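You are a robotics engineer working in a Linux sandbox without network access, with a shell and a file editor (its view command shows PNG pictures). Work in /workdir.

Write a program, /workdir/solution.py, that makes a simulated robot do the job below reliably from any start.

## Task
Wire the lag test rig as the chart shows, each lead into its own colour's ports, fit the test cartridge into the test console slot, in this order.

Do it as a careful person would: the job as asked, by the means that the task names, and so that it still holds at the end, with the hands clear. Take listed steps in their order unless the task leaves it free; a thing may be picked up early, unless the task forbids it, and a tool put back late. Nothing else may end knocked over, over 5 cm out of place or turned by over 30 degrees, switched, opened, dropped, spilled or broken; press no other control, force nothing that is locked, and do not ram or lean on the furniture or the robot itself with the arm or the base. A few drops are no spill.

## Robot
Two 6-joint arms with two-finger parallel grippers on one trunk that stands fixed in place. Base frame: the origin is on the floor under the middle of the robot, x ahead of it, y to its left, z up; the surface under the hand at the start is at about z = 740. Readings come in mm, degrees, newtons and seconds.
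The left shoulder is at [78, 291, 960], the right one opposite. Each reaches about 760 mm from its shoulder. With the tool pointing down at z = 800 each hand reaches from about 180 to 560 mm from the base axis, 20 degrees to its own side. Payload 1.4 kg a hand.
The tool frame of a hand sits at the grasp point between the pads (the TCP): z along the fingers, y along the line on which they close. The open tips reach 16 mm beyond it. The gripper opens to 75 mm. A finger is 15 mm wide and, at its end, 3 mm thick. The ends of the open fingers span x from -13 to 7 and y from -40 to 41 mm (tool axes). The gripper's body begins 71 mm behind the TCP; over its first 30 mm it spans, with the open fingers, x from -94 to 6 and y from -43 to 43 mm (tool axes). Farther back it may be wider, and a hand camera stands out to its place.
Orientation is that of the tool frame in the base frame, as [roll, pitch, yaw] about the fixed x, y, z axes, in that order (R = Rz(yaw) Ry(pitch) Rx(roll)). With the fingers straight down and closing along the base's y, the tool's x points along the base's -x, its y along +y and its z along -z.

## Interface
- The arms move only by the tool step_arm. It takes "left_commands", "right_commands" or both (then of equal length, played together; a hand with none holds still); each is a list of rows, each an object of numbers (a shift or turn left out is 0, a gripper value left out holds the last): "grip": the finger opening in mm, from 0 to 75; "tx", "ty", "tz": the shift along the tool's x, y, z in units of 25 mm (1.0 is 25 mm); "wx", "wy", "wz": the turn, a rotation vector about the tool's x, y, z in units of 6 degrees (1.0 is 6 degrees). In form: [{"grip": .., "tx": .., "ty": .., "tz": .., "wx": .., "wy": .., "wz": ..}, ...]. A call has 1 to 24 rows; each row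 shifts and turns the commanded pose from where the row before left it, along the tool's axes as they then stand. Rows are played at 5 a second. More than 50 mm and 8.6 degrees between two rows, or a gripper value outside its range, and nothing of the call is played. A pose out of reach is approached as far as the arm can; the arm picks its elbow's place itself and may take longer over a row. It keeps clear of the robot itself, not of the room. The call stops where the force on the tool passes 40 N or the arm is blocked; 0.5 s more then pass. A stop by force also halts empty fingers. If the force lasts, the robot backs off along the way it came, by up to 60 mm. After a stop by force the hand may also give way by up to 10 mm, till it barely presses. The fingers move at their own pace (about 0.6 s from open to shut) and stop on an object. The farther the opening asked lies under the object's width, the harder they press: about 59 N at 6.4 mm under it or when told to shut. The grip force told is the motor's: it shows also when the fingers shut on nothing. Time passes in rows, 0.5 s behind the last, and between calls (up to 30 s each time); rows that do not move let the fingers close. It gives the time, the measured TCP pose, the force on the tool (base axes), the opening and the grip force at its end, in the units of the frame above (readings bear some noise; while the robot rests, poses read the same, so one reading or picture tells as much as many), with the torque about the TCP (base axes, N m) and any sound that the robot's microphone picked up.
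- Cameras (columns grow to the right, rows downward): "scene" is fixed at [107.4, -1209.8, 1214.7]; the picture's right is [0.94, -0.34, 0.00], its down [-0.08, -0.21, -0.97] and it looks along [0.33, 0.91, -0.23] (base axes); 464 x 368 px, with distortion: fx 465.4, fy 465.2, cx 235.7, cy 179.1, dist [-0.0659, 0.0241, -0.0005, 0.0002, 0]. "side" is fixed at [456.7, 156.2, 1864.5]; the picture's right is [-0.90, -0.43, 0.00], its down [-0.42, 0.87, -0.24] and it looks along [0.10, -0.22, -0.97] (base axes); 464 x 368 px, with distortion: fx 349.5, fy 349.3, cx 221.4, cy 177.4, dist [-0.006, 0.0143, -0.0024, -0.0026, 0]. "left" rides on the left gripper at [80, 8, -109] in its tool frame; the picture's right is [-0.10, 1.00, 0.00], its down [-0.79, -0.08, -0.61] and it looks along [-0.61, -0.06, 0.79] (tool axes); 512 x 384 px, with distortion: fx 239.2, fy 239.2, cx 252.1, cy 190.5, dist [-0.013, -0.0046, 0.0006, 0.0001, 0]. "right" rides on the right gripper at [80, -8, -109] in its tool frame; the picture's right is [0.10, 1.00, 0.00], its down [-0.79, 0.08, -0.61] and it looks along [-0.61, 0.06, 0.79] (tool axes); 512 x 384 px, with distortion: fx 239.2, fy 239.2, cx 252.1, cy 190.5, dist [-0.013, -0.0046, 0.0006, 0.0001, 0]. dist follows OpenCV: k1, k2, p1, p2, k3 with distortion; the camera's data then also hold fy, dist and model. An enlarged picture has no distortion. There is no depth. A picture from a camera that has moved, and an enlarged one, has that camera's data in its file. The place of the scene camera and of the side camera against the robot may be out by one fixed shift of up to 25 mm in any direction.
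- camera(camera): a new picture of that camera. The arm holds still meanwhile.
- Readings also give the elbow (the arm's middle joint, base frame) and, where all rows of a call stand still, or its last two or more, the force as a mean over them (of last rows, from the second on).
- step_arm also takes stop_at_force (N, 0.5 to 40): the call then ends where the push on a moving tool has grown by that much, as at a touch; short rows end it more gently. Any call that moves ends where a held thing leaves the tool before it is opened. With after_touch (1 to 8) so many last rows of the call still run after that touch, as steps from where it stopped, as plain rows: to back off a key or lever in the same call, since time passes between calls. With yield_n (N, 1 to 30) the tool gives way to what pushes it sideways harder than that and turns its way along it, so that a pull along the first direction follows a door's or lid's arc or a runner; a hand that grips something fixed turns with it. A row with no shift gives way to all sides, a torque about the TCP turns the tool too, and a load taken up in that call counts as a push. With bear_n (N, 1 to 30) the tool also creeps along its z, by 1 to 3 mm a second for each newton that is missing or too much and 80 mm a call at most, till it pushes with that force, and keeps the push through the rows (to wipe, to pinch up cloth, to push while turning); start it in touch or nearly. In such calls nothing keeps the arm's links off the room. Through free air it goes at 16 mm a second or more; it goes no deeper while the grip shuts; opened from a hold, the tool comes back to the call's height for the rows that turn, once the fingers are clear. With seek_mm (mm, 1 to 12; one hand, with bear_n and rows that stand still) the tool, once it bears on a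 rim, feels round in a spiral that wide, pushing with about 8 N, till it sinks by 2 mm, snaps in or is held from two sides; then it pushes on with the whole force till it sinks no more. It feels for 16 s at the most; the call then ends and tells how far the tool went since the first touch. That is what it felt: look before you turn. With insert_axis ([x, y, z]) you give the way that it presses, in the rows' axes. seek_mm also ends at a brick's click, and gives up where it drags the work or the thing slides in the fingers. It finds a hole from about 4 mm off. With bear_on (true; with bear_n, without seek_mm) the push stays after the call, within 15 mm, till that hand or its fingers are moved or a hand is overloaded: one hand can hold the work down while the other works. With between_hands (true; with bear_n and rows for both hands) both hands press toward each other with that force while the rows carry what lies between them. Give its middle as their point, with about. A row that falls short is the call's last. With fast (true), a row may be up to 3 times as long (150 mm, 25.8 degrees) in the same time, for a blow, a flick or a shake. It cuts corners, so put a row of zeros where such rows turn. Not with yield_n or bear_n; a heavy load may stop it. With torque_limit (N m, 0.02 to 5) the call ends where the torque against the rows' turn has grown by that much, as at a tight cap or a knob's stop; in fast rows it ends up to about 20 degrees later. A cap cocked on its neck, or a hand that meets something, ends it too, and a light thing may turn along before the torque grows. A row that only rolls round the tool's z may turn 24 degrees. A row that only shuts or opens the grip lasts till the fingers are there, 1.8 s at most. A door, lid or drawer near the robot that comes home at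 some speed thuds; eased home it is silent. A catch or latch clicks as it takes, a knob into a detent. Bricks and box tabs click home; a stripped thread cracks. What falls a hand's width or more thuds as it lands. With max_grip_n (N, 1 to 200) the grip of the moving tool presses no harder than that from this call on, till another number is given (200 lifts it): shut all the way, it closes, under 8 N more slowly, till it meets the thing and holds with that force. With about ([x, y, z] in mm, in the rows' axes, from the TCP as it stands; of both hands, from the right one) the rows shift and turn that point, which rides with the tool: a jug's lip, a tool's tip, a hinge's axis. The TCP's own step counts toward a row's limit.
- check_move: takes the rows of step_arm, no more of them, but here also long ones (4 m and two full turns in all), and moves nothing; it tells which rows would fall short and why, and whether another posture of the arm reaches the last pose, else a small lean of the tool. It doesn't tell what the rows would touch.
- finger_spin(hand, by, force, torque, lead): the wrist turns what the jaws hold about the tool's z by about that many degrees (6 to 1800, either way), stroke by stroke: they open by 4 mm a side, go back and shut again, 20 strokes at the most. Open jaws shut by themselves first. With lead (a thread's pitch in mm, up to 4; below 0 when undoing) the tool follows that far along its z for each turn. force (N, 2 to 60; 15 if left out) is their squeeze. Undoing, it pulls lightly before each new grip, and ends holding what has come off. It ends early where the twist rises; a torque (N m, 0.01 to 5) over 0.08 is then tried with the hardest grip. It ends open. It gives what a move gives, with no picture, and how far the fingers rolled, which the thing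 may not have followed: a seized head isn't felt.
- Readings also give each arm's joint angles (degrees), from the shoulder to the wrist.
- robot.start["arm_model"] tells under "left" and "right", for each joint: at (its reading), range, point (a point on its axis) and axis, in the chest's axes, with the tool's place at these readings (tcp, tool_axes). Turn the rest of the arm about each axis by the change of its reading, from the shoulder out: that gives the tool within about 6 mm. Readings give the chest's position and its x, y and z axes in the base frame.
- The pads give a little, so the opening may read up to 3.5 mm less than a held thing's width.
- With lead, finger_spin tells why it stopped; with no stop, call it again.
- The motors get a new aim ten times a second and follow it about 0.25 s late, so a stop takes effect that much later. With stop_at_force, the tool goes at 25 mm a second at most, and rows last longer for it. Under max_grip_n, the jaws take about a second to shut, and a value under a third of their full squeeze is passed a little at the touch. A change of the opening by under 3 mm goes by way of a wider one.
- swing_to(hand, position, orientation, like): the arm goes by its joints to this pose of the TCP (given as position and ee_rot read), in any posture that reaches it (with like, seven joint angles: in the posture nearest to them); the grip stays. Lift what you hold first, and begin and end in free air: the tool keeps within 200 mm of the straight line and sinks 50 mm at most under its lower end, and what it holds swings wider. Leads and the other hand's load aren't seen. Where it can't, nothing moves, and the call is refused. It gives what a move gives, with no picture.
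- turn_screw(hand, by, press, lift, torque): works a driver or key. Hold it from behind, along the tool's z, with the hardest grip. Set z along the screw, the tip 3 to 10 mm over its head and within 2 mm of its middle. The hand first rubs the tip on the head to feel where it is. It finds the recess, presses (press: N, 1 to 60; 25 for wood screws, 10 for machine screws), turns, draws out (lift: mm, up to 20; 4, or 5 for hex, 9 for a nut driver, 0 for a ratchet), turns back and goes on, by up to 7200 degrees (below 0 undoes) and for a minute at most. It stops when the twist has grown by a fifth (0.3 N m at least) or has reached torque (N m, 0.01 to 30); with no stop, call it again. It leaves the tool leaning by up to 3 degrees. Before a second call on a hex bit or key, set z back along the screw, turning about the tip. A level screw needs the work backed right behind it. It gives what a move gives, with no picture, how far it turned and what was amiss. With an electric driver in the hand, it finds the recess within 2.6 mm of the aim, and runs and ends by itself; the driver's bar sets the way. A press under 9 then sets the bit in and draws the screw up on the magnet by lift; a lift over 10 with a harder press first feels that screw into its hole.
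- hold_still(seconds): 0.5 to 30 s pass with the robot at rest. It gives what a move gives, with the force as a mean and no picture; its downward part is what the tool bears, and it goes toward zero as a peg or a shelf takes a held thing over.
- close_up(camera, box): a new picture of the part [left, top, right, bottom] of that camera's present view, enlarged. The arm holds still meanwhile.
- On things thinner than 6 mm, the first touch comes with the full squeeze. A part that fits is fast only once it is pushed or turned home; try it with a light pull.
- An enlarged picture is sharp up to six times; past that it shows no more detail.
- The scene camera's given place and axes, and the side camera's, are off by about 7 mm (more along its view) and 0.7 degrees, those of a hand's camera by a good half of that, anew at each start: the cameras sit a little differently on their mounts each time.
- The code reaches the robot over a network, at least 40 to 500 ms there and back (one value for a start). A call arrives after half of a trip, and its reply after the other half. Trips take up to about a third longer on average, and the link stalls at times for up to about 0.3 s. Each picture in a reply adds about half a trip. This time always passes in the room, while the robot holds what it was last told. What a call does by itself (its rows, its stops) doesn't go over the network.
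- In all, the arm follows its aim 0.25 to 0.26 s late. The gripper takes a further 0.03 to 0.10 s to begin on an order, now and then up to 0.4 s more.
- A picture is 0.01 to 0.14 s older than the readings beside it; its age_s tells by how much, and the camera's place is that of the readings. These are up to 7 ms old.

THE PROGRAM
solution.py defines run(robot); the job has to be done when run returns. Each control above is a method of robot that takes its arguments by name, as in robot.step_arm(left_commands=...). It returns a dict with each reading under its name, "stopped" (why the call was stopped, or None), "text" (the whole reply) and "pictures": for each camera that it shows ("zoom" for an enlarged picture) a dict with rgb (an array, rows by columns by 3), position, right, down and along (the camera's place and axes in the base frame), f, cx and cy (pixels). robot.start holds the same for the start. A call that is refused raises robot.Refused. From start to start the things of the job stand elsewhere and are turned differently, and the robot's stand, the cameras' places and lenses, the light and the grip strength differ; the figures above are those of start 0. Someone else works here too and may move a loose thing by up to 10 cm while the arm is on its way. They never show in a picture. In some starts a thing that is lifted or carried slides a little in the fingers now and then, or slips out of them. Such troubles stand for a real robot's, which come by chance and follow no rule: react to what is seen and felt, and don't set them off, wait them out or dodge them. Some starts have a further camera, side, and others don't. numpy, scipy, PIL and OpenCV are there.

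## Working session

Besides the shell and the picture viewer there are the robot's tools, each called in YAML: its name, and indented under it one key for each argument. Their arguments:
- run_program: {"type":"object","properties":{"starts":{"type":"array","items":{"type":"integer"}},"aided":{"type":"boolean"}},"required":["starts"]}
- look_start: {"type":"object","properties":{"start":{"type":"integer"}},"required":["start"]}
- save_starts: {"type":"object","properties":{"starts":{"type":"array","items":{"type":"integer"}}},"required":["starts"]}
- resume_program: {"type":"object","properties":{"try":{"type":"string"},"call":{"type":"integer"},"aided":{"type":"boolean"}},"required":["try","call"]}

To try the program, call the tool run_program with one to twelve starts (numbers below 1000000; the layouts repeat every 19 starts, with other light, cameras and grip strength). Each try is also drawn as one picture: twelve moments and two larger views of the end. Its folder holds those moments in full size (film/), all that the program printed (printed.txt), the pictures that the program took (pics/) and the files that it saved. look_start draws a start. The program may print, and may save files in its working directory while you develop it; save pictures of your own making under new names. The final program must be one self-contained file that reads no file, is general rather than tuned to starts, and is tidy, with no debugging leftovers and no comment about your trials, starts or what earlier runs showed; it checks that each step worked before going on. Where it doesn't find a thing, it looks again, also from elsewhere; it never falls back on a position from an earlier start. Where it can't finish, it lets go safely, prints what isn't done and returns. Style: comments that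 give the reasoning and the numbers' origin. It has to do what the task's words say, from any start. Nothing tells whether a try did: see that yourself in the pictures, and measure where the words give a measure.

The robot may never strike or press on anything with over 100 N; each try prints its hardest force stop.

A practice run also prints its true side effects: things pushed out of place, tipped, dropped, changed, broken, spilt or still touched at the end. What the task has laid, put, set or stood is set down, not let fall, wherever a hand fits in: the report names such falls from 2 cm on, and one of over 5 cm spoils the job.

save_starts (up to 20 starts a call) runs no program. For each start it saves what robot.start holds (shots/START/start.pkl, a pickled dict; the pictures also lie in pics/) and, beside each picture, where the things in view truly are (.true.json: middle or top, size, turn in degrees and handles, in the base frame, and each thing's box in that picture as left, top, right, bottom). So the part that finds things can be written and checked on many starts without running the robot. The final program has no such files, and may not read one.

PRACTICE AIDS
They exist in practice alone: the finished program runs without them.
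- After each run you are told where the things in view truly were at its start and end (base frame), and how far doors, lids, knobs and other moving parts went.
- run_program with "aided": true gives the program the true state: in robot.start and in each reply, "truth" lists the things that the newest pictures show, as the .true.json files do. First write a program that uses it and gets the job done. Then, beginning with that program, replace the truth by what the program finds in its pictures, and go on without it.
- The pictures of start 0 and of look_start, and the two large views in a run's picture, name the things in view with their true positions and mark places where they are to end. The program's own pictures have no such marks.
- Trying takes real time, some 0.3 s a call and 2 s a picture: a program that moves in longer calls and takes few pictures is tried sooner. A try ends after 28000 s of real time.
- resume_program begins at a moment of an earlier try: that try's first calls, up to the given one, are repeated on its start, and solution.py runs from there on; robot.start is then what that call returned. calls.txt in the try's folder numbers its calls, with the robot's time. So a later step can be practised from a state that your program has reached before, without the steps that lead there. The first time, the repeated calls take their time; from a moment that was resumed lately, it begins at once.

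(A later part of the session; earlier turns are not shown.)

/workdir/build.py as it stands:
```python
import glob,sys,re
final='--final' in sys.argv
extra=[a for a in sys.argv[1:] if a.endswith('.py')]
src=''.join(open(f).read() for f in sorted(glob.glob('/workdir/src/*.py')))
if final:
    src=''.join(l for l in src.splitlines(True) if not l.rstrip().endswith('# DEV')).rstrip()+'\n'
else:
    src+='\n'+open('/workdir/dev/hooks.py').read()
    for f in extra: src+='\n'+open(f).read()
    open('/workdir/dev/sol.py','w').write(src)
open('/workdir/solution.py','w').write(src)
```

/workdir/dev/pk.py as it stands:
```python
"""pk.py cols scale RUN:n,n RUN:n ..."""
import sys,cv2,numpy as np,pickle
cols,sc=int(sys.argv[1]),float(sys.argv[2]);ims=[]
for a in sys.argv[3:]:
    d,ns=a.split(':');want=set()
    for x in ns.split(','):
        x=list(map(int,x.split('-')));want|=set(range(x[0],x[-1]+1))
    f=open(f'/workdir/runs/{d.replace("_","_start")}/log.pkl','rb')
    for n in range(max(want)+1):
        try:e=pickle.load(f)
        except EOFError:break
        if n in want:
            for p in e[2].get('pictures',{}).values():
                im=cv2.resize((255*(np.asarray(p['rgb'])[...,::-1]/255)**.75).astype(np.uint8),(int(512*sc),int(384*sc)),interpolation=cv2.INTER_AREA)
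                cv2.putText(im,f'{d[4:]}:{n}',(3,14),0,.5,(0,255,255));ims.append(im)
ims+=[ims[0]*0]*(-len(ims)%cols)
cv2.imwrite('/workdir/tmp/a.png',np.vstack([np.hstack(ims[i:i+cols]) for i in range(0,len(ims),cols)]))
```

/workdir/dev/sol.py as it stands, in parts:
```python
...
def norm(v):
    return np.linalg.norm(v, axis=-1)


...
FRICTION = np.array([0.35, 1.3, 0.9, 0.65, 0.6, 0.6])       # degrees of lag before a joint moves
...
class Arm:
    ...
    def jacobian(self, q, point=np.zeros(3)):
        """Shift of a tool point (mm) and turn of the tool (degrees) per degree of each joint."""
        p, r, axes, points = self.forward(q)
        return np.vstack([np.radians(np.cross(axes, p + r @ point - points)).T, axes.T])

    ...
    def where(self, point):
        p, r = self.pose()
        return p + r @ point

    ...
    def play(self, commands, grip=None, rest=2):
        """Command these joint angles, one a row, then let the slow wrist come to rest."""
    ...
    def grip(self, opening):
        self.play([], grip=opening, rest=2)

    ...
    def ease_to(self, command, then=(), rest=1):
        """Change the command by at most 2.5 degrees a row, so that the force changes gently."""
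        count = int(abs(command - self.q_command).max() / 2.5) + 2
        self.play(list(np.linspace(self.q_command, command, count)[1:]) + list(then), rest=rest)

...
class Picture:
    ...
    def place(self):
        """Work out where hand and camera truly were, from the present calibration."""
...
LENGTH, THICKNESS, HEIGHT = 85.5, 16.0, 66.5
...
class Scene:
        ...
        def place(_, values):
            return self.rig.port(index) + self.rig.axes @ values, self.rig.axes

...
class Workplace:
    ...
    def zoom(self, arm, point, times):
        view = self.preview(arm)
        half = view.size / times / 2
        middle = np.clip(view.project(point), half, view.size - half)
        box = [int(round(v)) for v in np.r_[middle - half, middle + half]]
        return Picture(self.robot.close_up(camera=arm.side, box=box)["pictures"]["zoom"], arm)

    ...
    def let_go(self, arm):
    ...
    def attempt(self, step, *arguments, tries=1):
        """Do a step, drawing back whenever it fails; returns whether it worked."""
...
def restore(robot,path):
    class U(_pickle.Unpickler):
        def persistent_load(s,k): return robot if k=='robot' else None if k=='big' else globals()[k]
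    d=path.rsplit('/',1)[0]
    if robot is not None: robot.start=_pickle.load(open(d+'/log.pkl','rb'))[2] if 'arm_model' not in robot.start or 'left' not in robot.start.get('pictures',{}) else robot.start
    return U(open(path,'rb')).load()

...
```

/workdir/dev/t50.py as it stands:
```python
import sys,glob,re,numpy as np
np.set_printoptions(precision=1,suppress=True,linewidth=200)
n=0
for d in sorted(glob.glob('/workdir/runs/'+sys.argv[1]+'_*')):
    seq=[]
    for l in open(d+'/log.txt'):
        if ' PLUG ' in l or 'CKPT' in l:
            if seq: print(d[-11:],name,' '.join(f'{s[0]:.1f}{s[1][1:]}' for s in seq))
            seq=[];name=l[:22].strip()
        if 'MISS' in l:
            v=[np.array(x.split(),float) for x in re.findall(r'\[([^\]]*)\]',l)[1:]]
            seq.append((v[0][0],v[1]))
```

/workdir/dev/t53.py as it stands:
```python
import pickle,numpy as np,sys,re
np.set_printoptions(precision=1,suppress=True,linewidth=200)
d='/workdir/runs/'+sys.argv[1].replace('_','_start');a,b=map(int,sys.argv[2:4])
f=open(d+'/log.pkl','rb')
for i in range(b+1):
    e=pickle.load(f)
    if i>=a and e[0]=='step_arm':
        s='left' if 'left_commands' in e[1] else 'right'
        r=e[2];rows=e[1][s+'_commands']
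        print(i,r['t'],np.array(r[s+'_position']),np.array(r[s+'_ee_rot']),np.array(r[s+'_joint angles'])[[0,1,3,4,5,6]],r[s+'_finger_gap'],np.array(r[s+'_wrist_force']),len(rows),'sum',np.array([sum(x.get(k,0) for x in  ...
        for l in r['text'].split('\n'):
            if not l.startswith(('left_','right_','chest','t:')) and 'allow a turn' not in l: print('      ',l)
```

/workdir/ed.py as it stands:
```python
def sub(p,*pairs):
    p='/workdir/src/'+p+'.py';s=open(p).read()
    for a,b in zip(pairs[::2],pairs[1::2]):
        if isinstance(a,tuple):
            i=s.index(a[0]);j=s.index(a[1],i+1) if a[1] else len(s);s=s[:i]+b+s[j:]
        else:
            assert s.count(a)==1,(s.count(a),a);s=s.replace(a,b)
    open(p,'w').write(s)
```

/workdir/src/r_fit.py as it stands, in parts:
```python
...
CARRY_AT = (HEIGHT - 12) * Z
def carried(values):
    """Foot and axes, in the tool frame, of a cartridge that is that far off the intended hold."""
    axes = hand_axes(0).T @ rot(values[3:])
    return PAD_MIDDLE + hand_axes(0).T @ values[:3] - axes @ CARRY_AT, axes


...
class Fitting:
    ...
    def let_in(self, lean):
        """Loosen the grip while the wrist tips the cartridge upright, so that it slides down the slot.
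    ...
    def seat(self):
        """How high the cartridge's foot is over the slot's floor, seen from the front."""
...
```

```bash
cd /workdir && cut -c1-220 runs/030_start1009/log.txt | grep -v -E "nudge|settle"; python3 dev/t53.py 030_1009 6 20; python3 dev/pk.py 4 0.7 030_1009:1-34
```

```text
[0] enter 15.0
[3] carried [ 0.32  0.15  1.03  0.09  0.27 -0.09] 0.86 [0.21 0.17 0.68 0.1  0.26 0.25]
[3] slot [-0.41 -0.33  0.15] 0.71 [-0.1  -3.24 11.92] -0.02 [  2.38  56.49  47.22  64.72  90.67 -89.56]
[12] carried [ 0.27  0.06  2.29  0.09  0.29 -0.07] 0.93 [0.2  0.17 0.57 0.09 0.24 0.25]
[12] slot [-0.27  0.48 -0.04] 0.75 [  2.11  -0.6  -11.85] 0.23 [  2.37  59.47  47.2   62.64  91.32 -89.57]
[14] carried [ 0.25  0.06  2.97  0.07  0.33 -0.08] 0.93 [0.2  0.17 0.46 0.09 0.23 0.25]
[14] slot [ 0.79 -0.14 -0.06] 0.74 [  1.79  -0.43 -10.61] 0.19 [  2.37  59.68  46.67  62.79  91.3  -89.54]
[15] STOP ['t: 1459.3', "left hand out of reach, approached as far as the arm can: row 1 (row 1: the arm can't take that pose from this posture; short by 0.0 mm and 3.0 degrees)", "left joints allow a turn about the tool
[15] FAILED enter left arm: the robot holds the hand off
[21] resync [-0.77  3.39 -5.25  3.33 -0.43 -0.88]
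[23]   align [-5.97 -5.97] 0.0 0.0
[23] seat [-0.63  1.34  1.16 -0.05 -0.01 -0.23] 0.82 [0.28 0.13 0.14 0.16 0.32 0.32]
[26] SOUND heard snap
[26] press 33 6 [-0.59 -2.88 -0.25] snap [-0.8 -0.2  8.7]
[27] press 33 10 [-0.47 -3.3  -0.14] snap [ 0.1 -0.4 14. ]
[31]   align [-5.83 -5.83] 0.0 0.0
[31] seat [-0.35  1.38 -0.19 -0.07 -0.06 -0.25] 0.82 [0.3  0.13 0.14 0.17 0.34 0.34]
[31] END real 56.51 cpu 1.35
6 1446.9 [606.6 323.7 872.9] [166.8  -1.2  88.2] [  2.5  55.8  48.4  62.6  91.3 -89.6] 15.2 [-3.6 -0.3 -1.3] 2 sum [-1.5 -1.5  4.7  0.1 -0.2 -0.7]
7 1447.9 [602.  325.3 864. ] [168.6  -1.4  88.2] [  2.5  56.8  48.2  63.5  91.5 -89.6] 15.2 [-4.7  0.7 -2. ] 2 sum [ 0.5 -2.9  0.6  0.3  0.1  0. ]
8 1448.9 [602.5 326.1 864.7] [168.2  -1.6  88.3] [  2.4  56.6  48.7  62.9  91.7 -89.6] 15.2 [ 3.  -0.7  0. ] 2 sum [ 0.7  0.3 -2.4 -0.4  0.2 -0.1]
9 1449.8 [603.8 326.5 865.1] [167.9  -1.6  88.3] [  2.4  56.5  48.8  62.5  91.7 -89.6] 15.2 [ 7.5 -1.   0. ] 2 sum [ 0.5 -1.1 -1.9 -0.3  0.  -0.1]
10 1451.8 [604.2 325.4 846.1] [169.1  -1.3  88.3] [  2.4  59.   48.1  62.   91.4 -89.6] 15.2 [-8.7 -0.1  1.4] 7 sum [ -0.7 -17.   39.5   4.5   0.    0.1]
11 1456.0 [604.3 325.3 846.1] [169.2  -1.3  88.3] [  2.4  59.2  47.7  62.3  91.4 -89.6] 15.2 [-8.6 -0.7  2. ] 18 sum [-0.3  0.  -0.6 -0.  -0.  -0.1]
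13 1457.3 [606.  325.4 846.6] [169.1  -1.3  88.3] [  2.4  59.5  47.1  62.5  91.4 -89.6] 15.2 [-13.3  -0.1  -1.5] 3 sum [ -0.7  21.  -18.7  -4.9  -0.4  -0.2]
15 1459.3 [604.7 324.2 846.7] [169.2  -1.2  88.2] [  2.5  59.1  47.8  62.2  91.3 -89.6] 28.0 [ 0.1 -0.3  0. ] 6 sum [-0.1  8.3 -0.  -2.  -0.  -0. ]
       left hand out of reach, approached as far as the arm can: row 1 (row 1: the arm can't take that pose from this posture; short by 0.0 mm and 3.0 degrees)
16 1460.3 [618.  324.4 865.5] [167.9  -1.2  88.3] [  2.4  63.   36.2  68.7  91.3 -89.6] 28.2 [-8.3  0.2  0.5] 2 sum [-1.9 -5.8  0.2  1.1 -0.   0.2]
17 1461.5 [619.4 324.3 867.3] [167.9  -1.2  88.3] [  2.4  63.8  34.2  69.8  91.3 -89.6] 50.2 [-5.2  0.5  1.7] 2 sum [0. 0. 0. 0. 0. 0.]
18 1464.5 [547.4 325.2 911.8] [165.8  -1.3  88.1] [  2.7  36.4  73.9  55.5  91.4 -89.5] 50.2 [-2.1  0.3 -3. ] 12 sum [ -1.1 -34.8 -98.7  -7.4   0.6  -0.1]
19 1469.4 [298.1 275.9 985.9] [179.    4.4 178.4] [  5.9  -1.5 104.2  73.1  91.3   4.3] 50.2 [ 4.9 -1.8  1.9] 22 sum [  63.4 -218.7 -122.6   11.     9.6  -90. ]
20 1471.2 [ 318.   245.3 1021.9] [-176.1   16.5  169.4] [  9.5  -6.7 100.8  69.5  85.8  -1.1] 50.2 [-1.   0.1 -3.2] 6 sum [-41.9 -35.  -36.    6.6 -14.6  10.3]
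```

View /workdir/tmp/a.png

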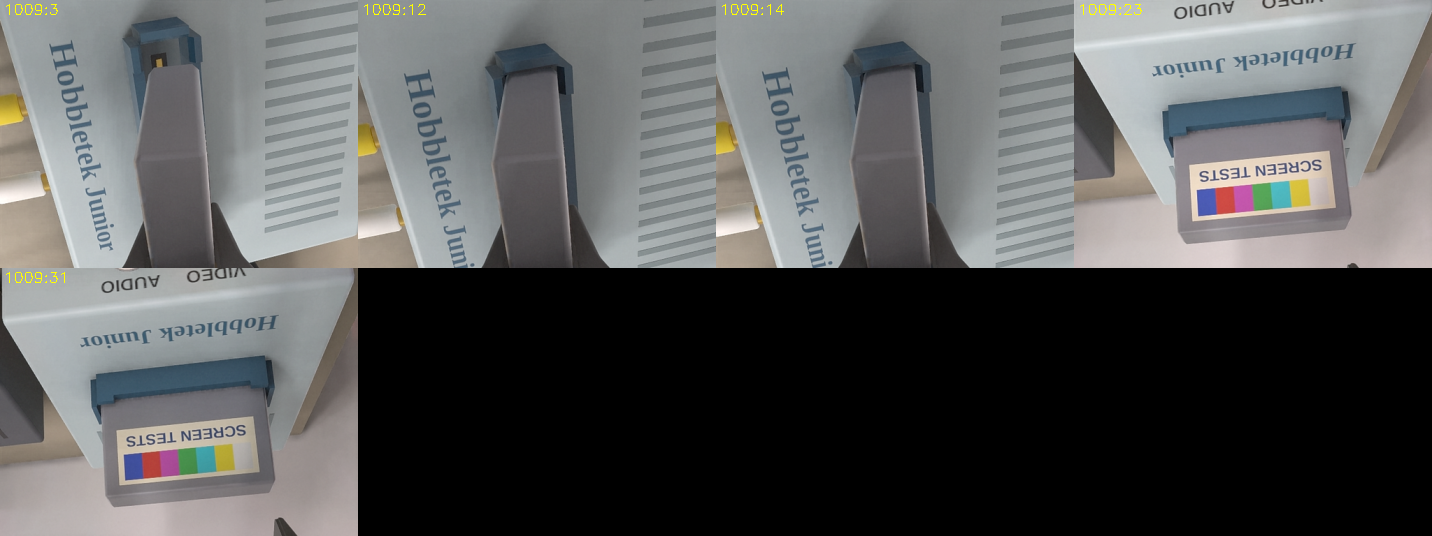

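```bash
cd /workdir && python3 - <<'EOF'
import sys;sys.path.insert(0,'dev')
from ed import sub
sub('r_fit',
('    def let_in(self, lean):','    def seat(self):'),
'''    def let_in(self, lean):
        """Loosen the grip by steps and tip the cartridge upright with the wrist, so that it slides down.

        Tipped while still gripped, a foot that rests on the chamfer would ride up it and out.
        """
        arm, wrist = self.arm, np.eye(6)[3]
        start, angle = arm.at_rest, CARRY_AT[2] * np.radians(lean) / norm(arm.jacobian(arm.q)[:3, 3])
        arm.ease_to(start)
        self.in_slot = True
        for slack, share in ((5, 0.5), (12, 1.0)):
            arm.grip(THICKNESS + slack)
            self.place.zoom(arm, arm.where(carried(self.hold)[0] + [25, 0, -15]), 3)  # DEV
            arm.play([start - (share * angle + FRICTION) * wrist])
            self.place.zoom(arm, arm.where(carried(self.hold)[0] + [25, 0, -15]), 3)  # DEV
        self.place.let_go(arm)

''',
('def in_mouth(offset, depth):','class Fitting:'),'',
'''                if in_mouth(offset, depth) and self.let_in(lean):
                    return
''','''                if offset[2] < -depth and abs(offset[0]) < 2.5 and abs(offset[1]) < -0.4 * offset[2]:
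                    return self.let_in(lean)
''')
EOF
cat > dev/exp10.py <<'EOF'
def _run(robot):
    f=restore(robot,'/workdir/runs/028_start1009/ck_949.pkl')[0];place=f.place
    place.attempt(f.enter)
    place.attempt(f.fit,tries=3)
    print(f.home)
EOF
python3 build.py dev/exp10.py; diff src_v5/r_fit.py src/r_fit.py
```

```text
184c184
<             for size in (1.8, 3.0):
---
>             for size, depth in ((1.8, 6.0), (3.0, 4.5)):
189c189
<                 if offset[2] < -3.5 and abs(offset[0]) < 2.5 and abs(offset[1]) < -0.7 * offset[2]:
---
>                 if offset[2] < -depth and abs(offset[0]) < 2.5 and abs(offset[1]) < -0.4 * offset[2]:
197,200c197,203
<         """Loosen the grip while the wrist tips the cartridge upright, so that it slides down the slot."""
<         arm = self.arm
<         angle = CARRY_AT[2] * np.radians(lean) / norm(arm.jacobian(arm.q)[:3, 3])
<         arm.ease_to(arm.at_rest - (angle + FRICTION[3]) * np.eye(6)[3])
---
>         """Loosen the grip by steps and tip the cartridge upright with the wrist, so that it slides down.
> 
>         Tipped while still gripped, a foot that rests on the chamfer would ride up it and out.
>         """
>         arm, wrist = self.arm, np.eye(6)[3]
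>         start, angle = arm.at_rest, CARRY_AT[2] * np.radians(lean) / norm(arm.jacobian(arm.q)[:3, 3])
>         arm.ease_to(start)
202,203c205,209
<         arm.grip(THICKNESS + 12)
<         self.place.zoom(arm, arm.where(carried(self.hold)[0] + [25, 0, -15]), 3)  # DEV
---
>         for slack, share in ((5, 0.5), (12, 1.0)):
>             arm.grip(THICKNESS + slack)
>             self.place.zoom(arm, arm.where(carried(self.hold)[0] + [25, 0, -15]), 3)  # DEV
>             arm.play([start - (share * angle + FRICTION) * wrist])
>             self.place.zoom(arm, arm.where(carried(self.hold)[0] + [25, 0, -15]), 3)  # DEV
```

resume_program:
  try: "028_start1009"
  call: 949

```text
start 1009: the program ran to its end; ended at 1485 s after 33 calls; force stops 0; side effects: none; picture: runs/031_start1009/film.png
truly, at the start (base frame, mm): yellow lead middle [367.0, 194.0, 743.0]; yellow plug middle [479.0, 217.0, 746.0], turned -90.0 degrees; yellow plug middle [479.0, 171.0, 746.0], turned -90.0 degrees; white lead middle [403.0, 440.0, 738.0]; white plug middle [508.0, 393.0, 746.0], turned -126.0 degrees; white plug middle [480.0, 356.0, 746.0], turned -127.0 degrees; green lead middle [329.0, 43.0, 743.0]; green plug middle [443.0, 33.0, 746.0], turned -106.0 degrees; green plug middle [430.0, -11.0, 746.0], turned -106.0 degrees; blue lead middle [305.0, 133.0, 743.0]; blue plug middle [419.0, 130.0, 746.0], turned -103.0 degrees; blue plug middle [409.0, 85.0, 746.0], turned -103.0 degrees; red lead middle [357.0, -122.0, 744.0]; red plug middle [454.0, -65.0, 746.0], turned -71.0 degrees; red plug middle [469.0, -108.0, 746.0], turned -71.0 degrees; black lead middle [411.0, -368.0, 743.0]
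truly, at the end (base frame, mm): yellow lead middle [443.0, 258.0, 757.0]; yellow plug middle [548.0, 338.0, 770.0], turned -90.0 degrees; yellow plug middle [548.0, 203.0, 770.0], turned -90.0 degrees; white lead middle [440.0, 241.0, 756.0]; white plug middle [548.0, 302.0, 770.0], turned -91.0 degrees; white plug middle [548.0, 169.0, 770.0], turned -90.0 degrees; green lead middle [442.0, 43.0, 755.0]; green plug middle [548.0, 119.0, 770.0], turned -89.0 degrees; green plug middle [548.0, -19.0, 770.0], turned -90.0 degrees; blue lead middle [442.0, 29.0, 758.0]; blue plug middle [548.0, 85.0, 770.0], turned -90.0 degrees; blue plug middle [547.0, -53.0, 770.0], turned -90.0 degrees; red lead middle [465.0, -54.0, 759.0]; red plug middle [548.0, 51.0, 770.0], turned -89.0 degrees; red plug middle [547.0, -87.0, 770.0], turned -90.0 degrees; black lead middle [439.0, -204.0, 754.0]
True
```

```bash
cd /workdir && cut -c1-220 runs/031_start1009/log.txt | grep -v -E "nudge|settle"; python3 dev/t53.py 031_1009 8 24; python3 dev/pk.py 4 0.7 031_1009:1-44
```

```text
[0] enter 15.0
[3] carried [ 0.3   0.14  1.08  0.08  0.27 -0.1 ] 0.84 [0.21 0.17 0.68 0.1  0.26 0.25]
[3] slot [-0.31 -0.37  0.18] 0.76 [ 2.4  -3.36 13.03] 0.19 [  2.38  56.7   46.7   64.61  90.66 -89.53]
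[12] carried [ 0.23  0.09  1.35  0.05  0.23 -0.06] 0.85 [0.2  0.17 0.67 0.1  0.26 0.25]
[12] slot [-0.22  0.27 -0.01] 0.73 [ 1.75 -0.59 -9.09] -0.14 [  2.4   59.23  46.8   63.32  91.36 -89.89]
[25]   align [-5.87 -5.87] 0.0 0.0
[25] seat [-0.4   1.11  0.74  0.03 -0.06 -0.26] 0.81 [0.29 0.13 0.14 0.17 0.33 0.34]
[28] SOUND heard snap
[28] press 33 6 [-0.61 -3.19  0.15] snap [-4.  -0.2  8.7]
[29] press 33 10 [-0.75 -3.62  0.5 ] snap [ 1.3  0.3 16.3]
[33]   align [-6.1 -6.1] 0.0 0.0
[33] seat [-0.35  1.23 -0.58 -0.01 -0.04 -0.21] 0.81 [0.29 0.14 0.14 0.17 0.33 0.34]
[33] END real 60.88 cpu 1.21
8 1448.9 [604.9 326.2 871.2] [167.4  -1.9  88. ] [  2.5  56.1  48.3  63.   92.  -89.9] 15.2 [-4.6 -0.3 -1.7] 2 sum [ 1.7 -0.9 -0.8  0.1  0.1  0.5]
9 1449.8 [604.7 326.4 870.6] [167.5  -1.7  88.1] [  2.4  56.2  48.4  63.   91.7 -89.9] 15.2 [-2.2 -0.5 -1.9] 2 sum [-0.7 -1.5 -0.1  0.1 -0.2 -0.2]
10 1451.8 [602.4 326.4 854. ] [169.2  -1.7  88. ] [  2.4  58.1  48.1  63.   91.7 -89.9] 15.2 [-7.5 -0.9  1.1] 7 sum [ -0.2 -14.8  34.3   4.   -0.1   0. ]
11 1456.0 [604.2 325.3 849.7] [169.3  -1.4  88. ] [  2.4  59.1  47.2  63.1  91.4 -89.9] 15.2 [-7.   0.5  0.1] 18 sum [-0.3  0.  -0.6 -0.  -0.  -0.1]
13 1457.1 [605.1 325.3 850.4] [169.2  -1.4  87.9] [  2.4  59.2  46.8  63.2  91.4 -89.9] 15.2 [-8.6 -0.2 -3.3] 2 sum [ -0.7  10.6 -16.7  -2.4  -0.4  -0.1]
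14 1458.3 [605.3 325.4 850.7] [169.1  -1.4  87.9] [  2.4  59.1  46.9  63.1  91.4 -89.9] 21.2 [-6.5 -0.8 -2.8] 2 sum [0. 0. 0. 0. 0. 0.]
16 1459.5 [613.3 325.2 855.1] [167.3  -1.4  88. ] [  2.4  59.3  45.9  62.1  91.4 -89.9] 21.2 [-6.8 -0.1  0.3] 3 sum [-0.   9.8 -0.2 -2.4 -0.  -0.1]
18 1460.8 [613.6 325.2 855.3] [167.3  -1.3  88. ] [  2.4  59.4  45.7  62.2  91.4 -89.9] 28.2 [-9.   0.4 -2.3] 2 sum [0. 0. 0. 0. 0. 0.]
20 1462.1 [617.8 324.8 857.2] [166.   -1.3  88. ] [  2.4  59.1  46.2  60.8  91.4 -89.9] 28.2 [ 1.9 -0.4  0. ] 3 sum [-0.   7.1 -0.1 -1.7 -0.  -0. ]
22 1463.3 [620.3 324.7 857.9] [165.4  -1.3  88. ] [  2.4  59.1  46.   60.3  91.4 -89.9] 50.2 [-0.6 -0.2 -0.3] 2 sum [0. 0. 0. 0. 0. 0.]
23 1466.3 [551.5 324.1 914.6] [160.   -1.4  88. ] [  2.8  32.   82.   46.   91.6 -89.7] 50.2 [9.7 0.4 0.6] 12 sum [ -3.2 -48.5 -88.3  -5.4   0.4  -0.1]
24 1471.1 [552.9 308.2 898.8] [178.9  38.  178.7] [-0.9 27.1 95.1 19.8 89.7 -1.7] 75.0 [ 6.7 -0.5 -0.9] 21 sum [ -0.6  -4.6  14.  -15.8 -14.2 -90.1]
```

View /workdir/tmp/a.png

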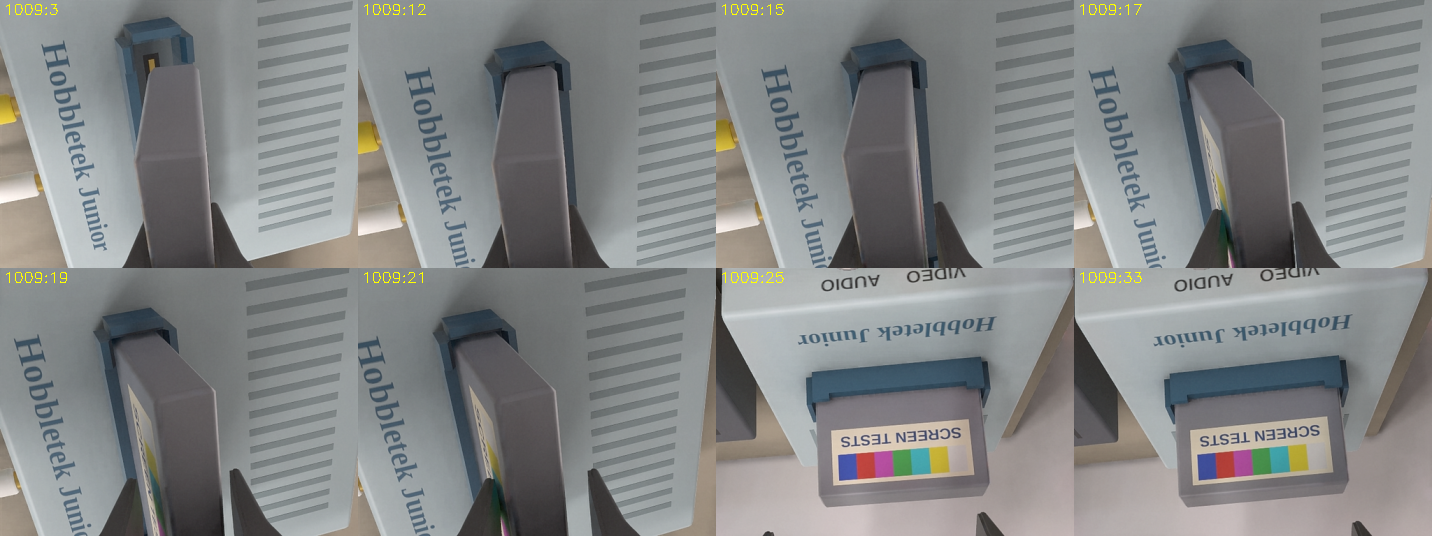

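```bash
cd /workdir && python3 build.py; python3 dev/t50.py 028 | cut -c1-220; grep -E "FAILED|lay anew|ORDER|CHECK" runs/028_start1009/log.txt | cut -c1-150 | head -70
```

```text
8_start1000 [143] PLUG black right -0.2[-1.3 -2.2] -0.7[ 4.6 -1.6]
8_start1000 [635] PLUG red right [ 0.1[-1.9 -1.5]
8_start1003 [349] PLUG yellow left -0.3[ 0.1 -0.5]
8_start1006 [618] PLUG red left [- 0.0[ 3.1 -1.4]
8_start1008 [372] PLUG blue right 0.6[-2.  -1.5]
8_start1008 [433] PLUG red left [- 1.0[0.1 1.6]
8_start1009 [405] PLUG green right 0.0[-1.3 -2.6]
8_start1010 [53] PLUG purple right -0.3[-0.3 -0.4] -0.0[-0.2  0. ]
8_start1010 [90] PLUG purple right -1.5[-0.3 -2.8]
8_start1012 [119] PLUG white left -2.7[-2.2 -3.4] 0.9[0.5 1.4]
8_start1012 [243] PLUG yellow left 0.6[ 0.6 -0.5] 1.0[0.4 0. ]
8_start1012 [471] PLUG black right 0.9[-0.2 -1.2] 1.3[-0.2 -0.9]
8_start1012 [506] PLUG purple righ -1.8[-0.7 -3.9] -0.0[-0.1  1.1] 0.8[-0.2  1.5] 0.8[-0.2  1.7] -1.6[-1.3 -2.5] -1.2[ 2.2 -2.4] 1.1[-0.   1.8]
8_start1013 [254] PLUG black right 1.0[-0.2 -1.1]
[62] ORDER ('yellow', 'black', 'purple', 'white', 'green', 'red', 'blue') [2, 2, 2, 2, 2, 2, 2]
[155] CHECK 10 8.4
[282] lay anew [-80.   -69.54   5.8 ] -0.0
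[392] lay anew [-120.   -385.93    5.8 ] -0.0
[462] FAILED next_plug the fingers have shut beside the red lead, or on more than it
[486] lay anew [-120.   -411.58    5.8 ] 0.0
[513] lay anew [-120.   -387.49    5.8 ] 0.0
[541] lay anew [-150.   -373.74    5.8 ] 35.67
[571] lay anew [ -80.  -284.5    5.8] 49.89
[602] FAILED next_plug the fingers have shut beside the red lead, or on more than it
[636] lay anew [ -80.   -285.52    5.8 ] 0.0
[666] lay anew [ -80.   -430.41    5.8 ] 0.0
[716] lay anew [-110.   -424.23    5.8 ] -27.48
[745] lay anew [-120.  -376.6    5.8] -0.0
[791] CHECK 8 6.8
[810] CHECK 10 13.24
[810] CHECK 11 13.96
[810] CHECK 12 14.6
[810] CHECK 13 14.17
[816] CHECK 7 13.56
[816] CHECK 8 12.98
[816] CHECK 9 None
[823] CHECK 4 13.63
[823] CHECK 5 13.42
[823] CHECK 6 None
[829] CHECK 0 14.03
[829] CHECK 1 13.58
[829] CHECK 2 13.71
[829] CHECK 3 13.53
[835] ORDER ('yellow', 'black', 'purple', 'white', 'green', 'red', 'blue') [0, 0, 0, 0, 2, 0, 0]
[884] lay anew [ -80.   -455.01    5.8 ] 0.0
[922] CHECK 10 13.58
[922] CHECK 11 14.12
[922] CHECK 12 14.72
[922] CHECK 13 14.99
[928] CHECK 7 13.9
[928] CHECK 8 12.75
[928] CHECK 9 12.72
[935] CHECK 4 14.1
[935] CHECK 5 13.38
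[935] CHECK 6 13.91
[941] CHECK 0 14.06
[941] CHECK 1 13.67
[941] CHECK 2 13.81
[941] CHECK 3 13.18
[966] FAILED fit the cartridge does not show in the slot
[983] FAILED fit the cartridge is not to be seen
[1000] FAILED fit the cartridge is not to be seen
[1017] FAILED fit the cartridge is not to be seen
[1034] FAILED fit the cartridge is not to be seen
[1051] FAILED fit the cartridge is not to be seen
```

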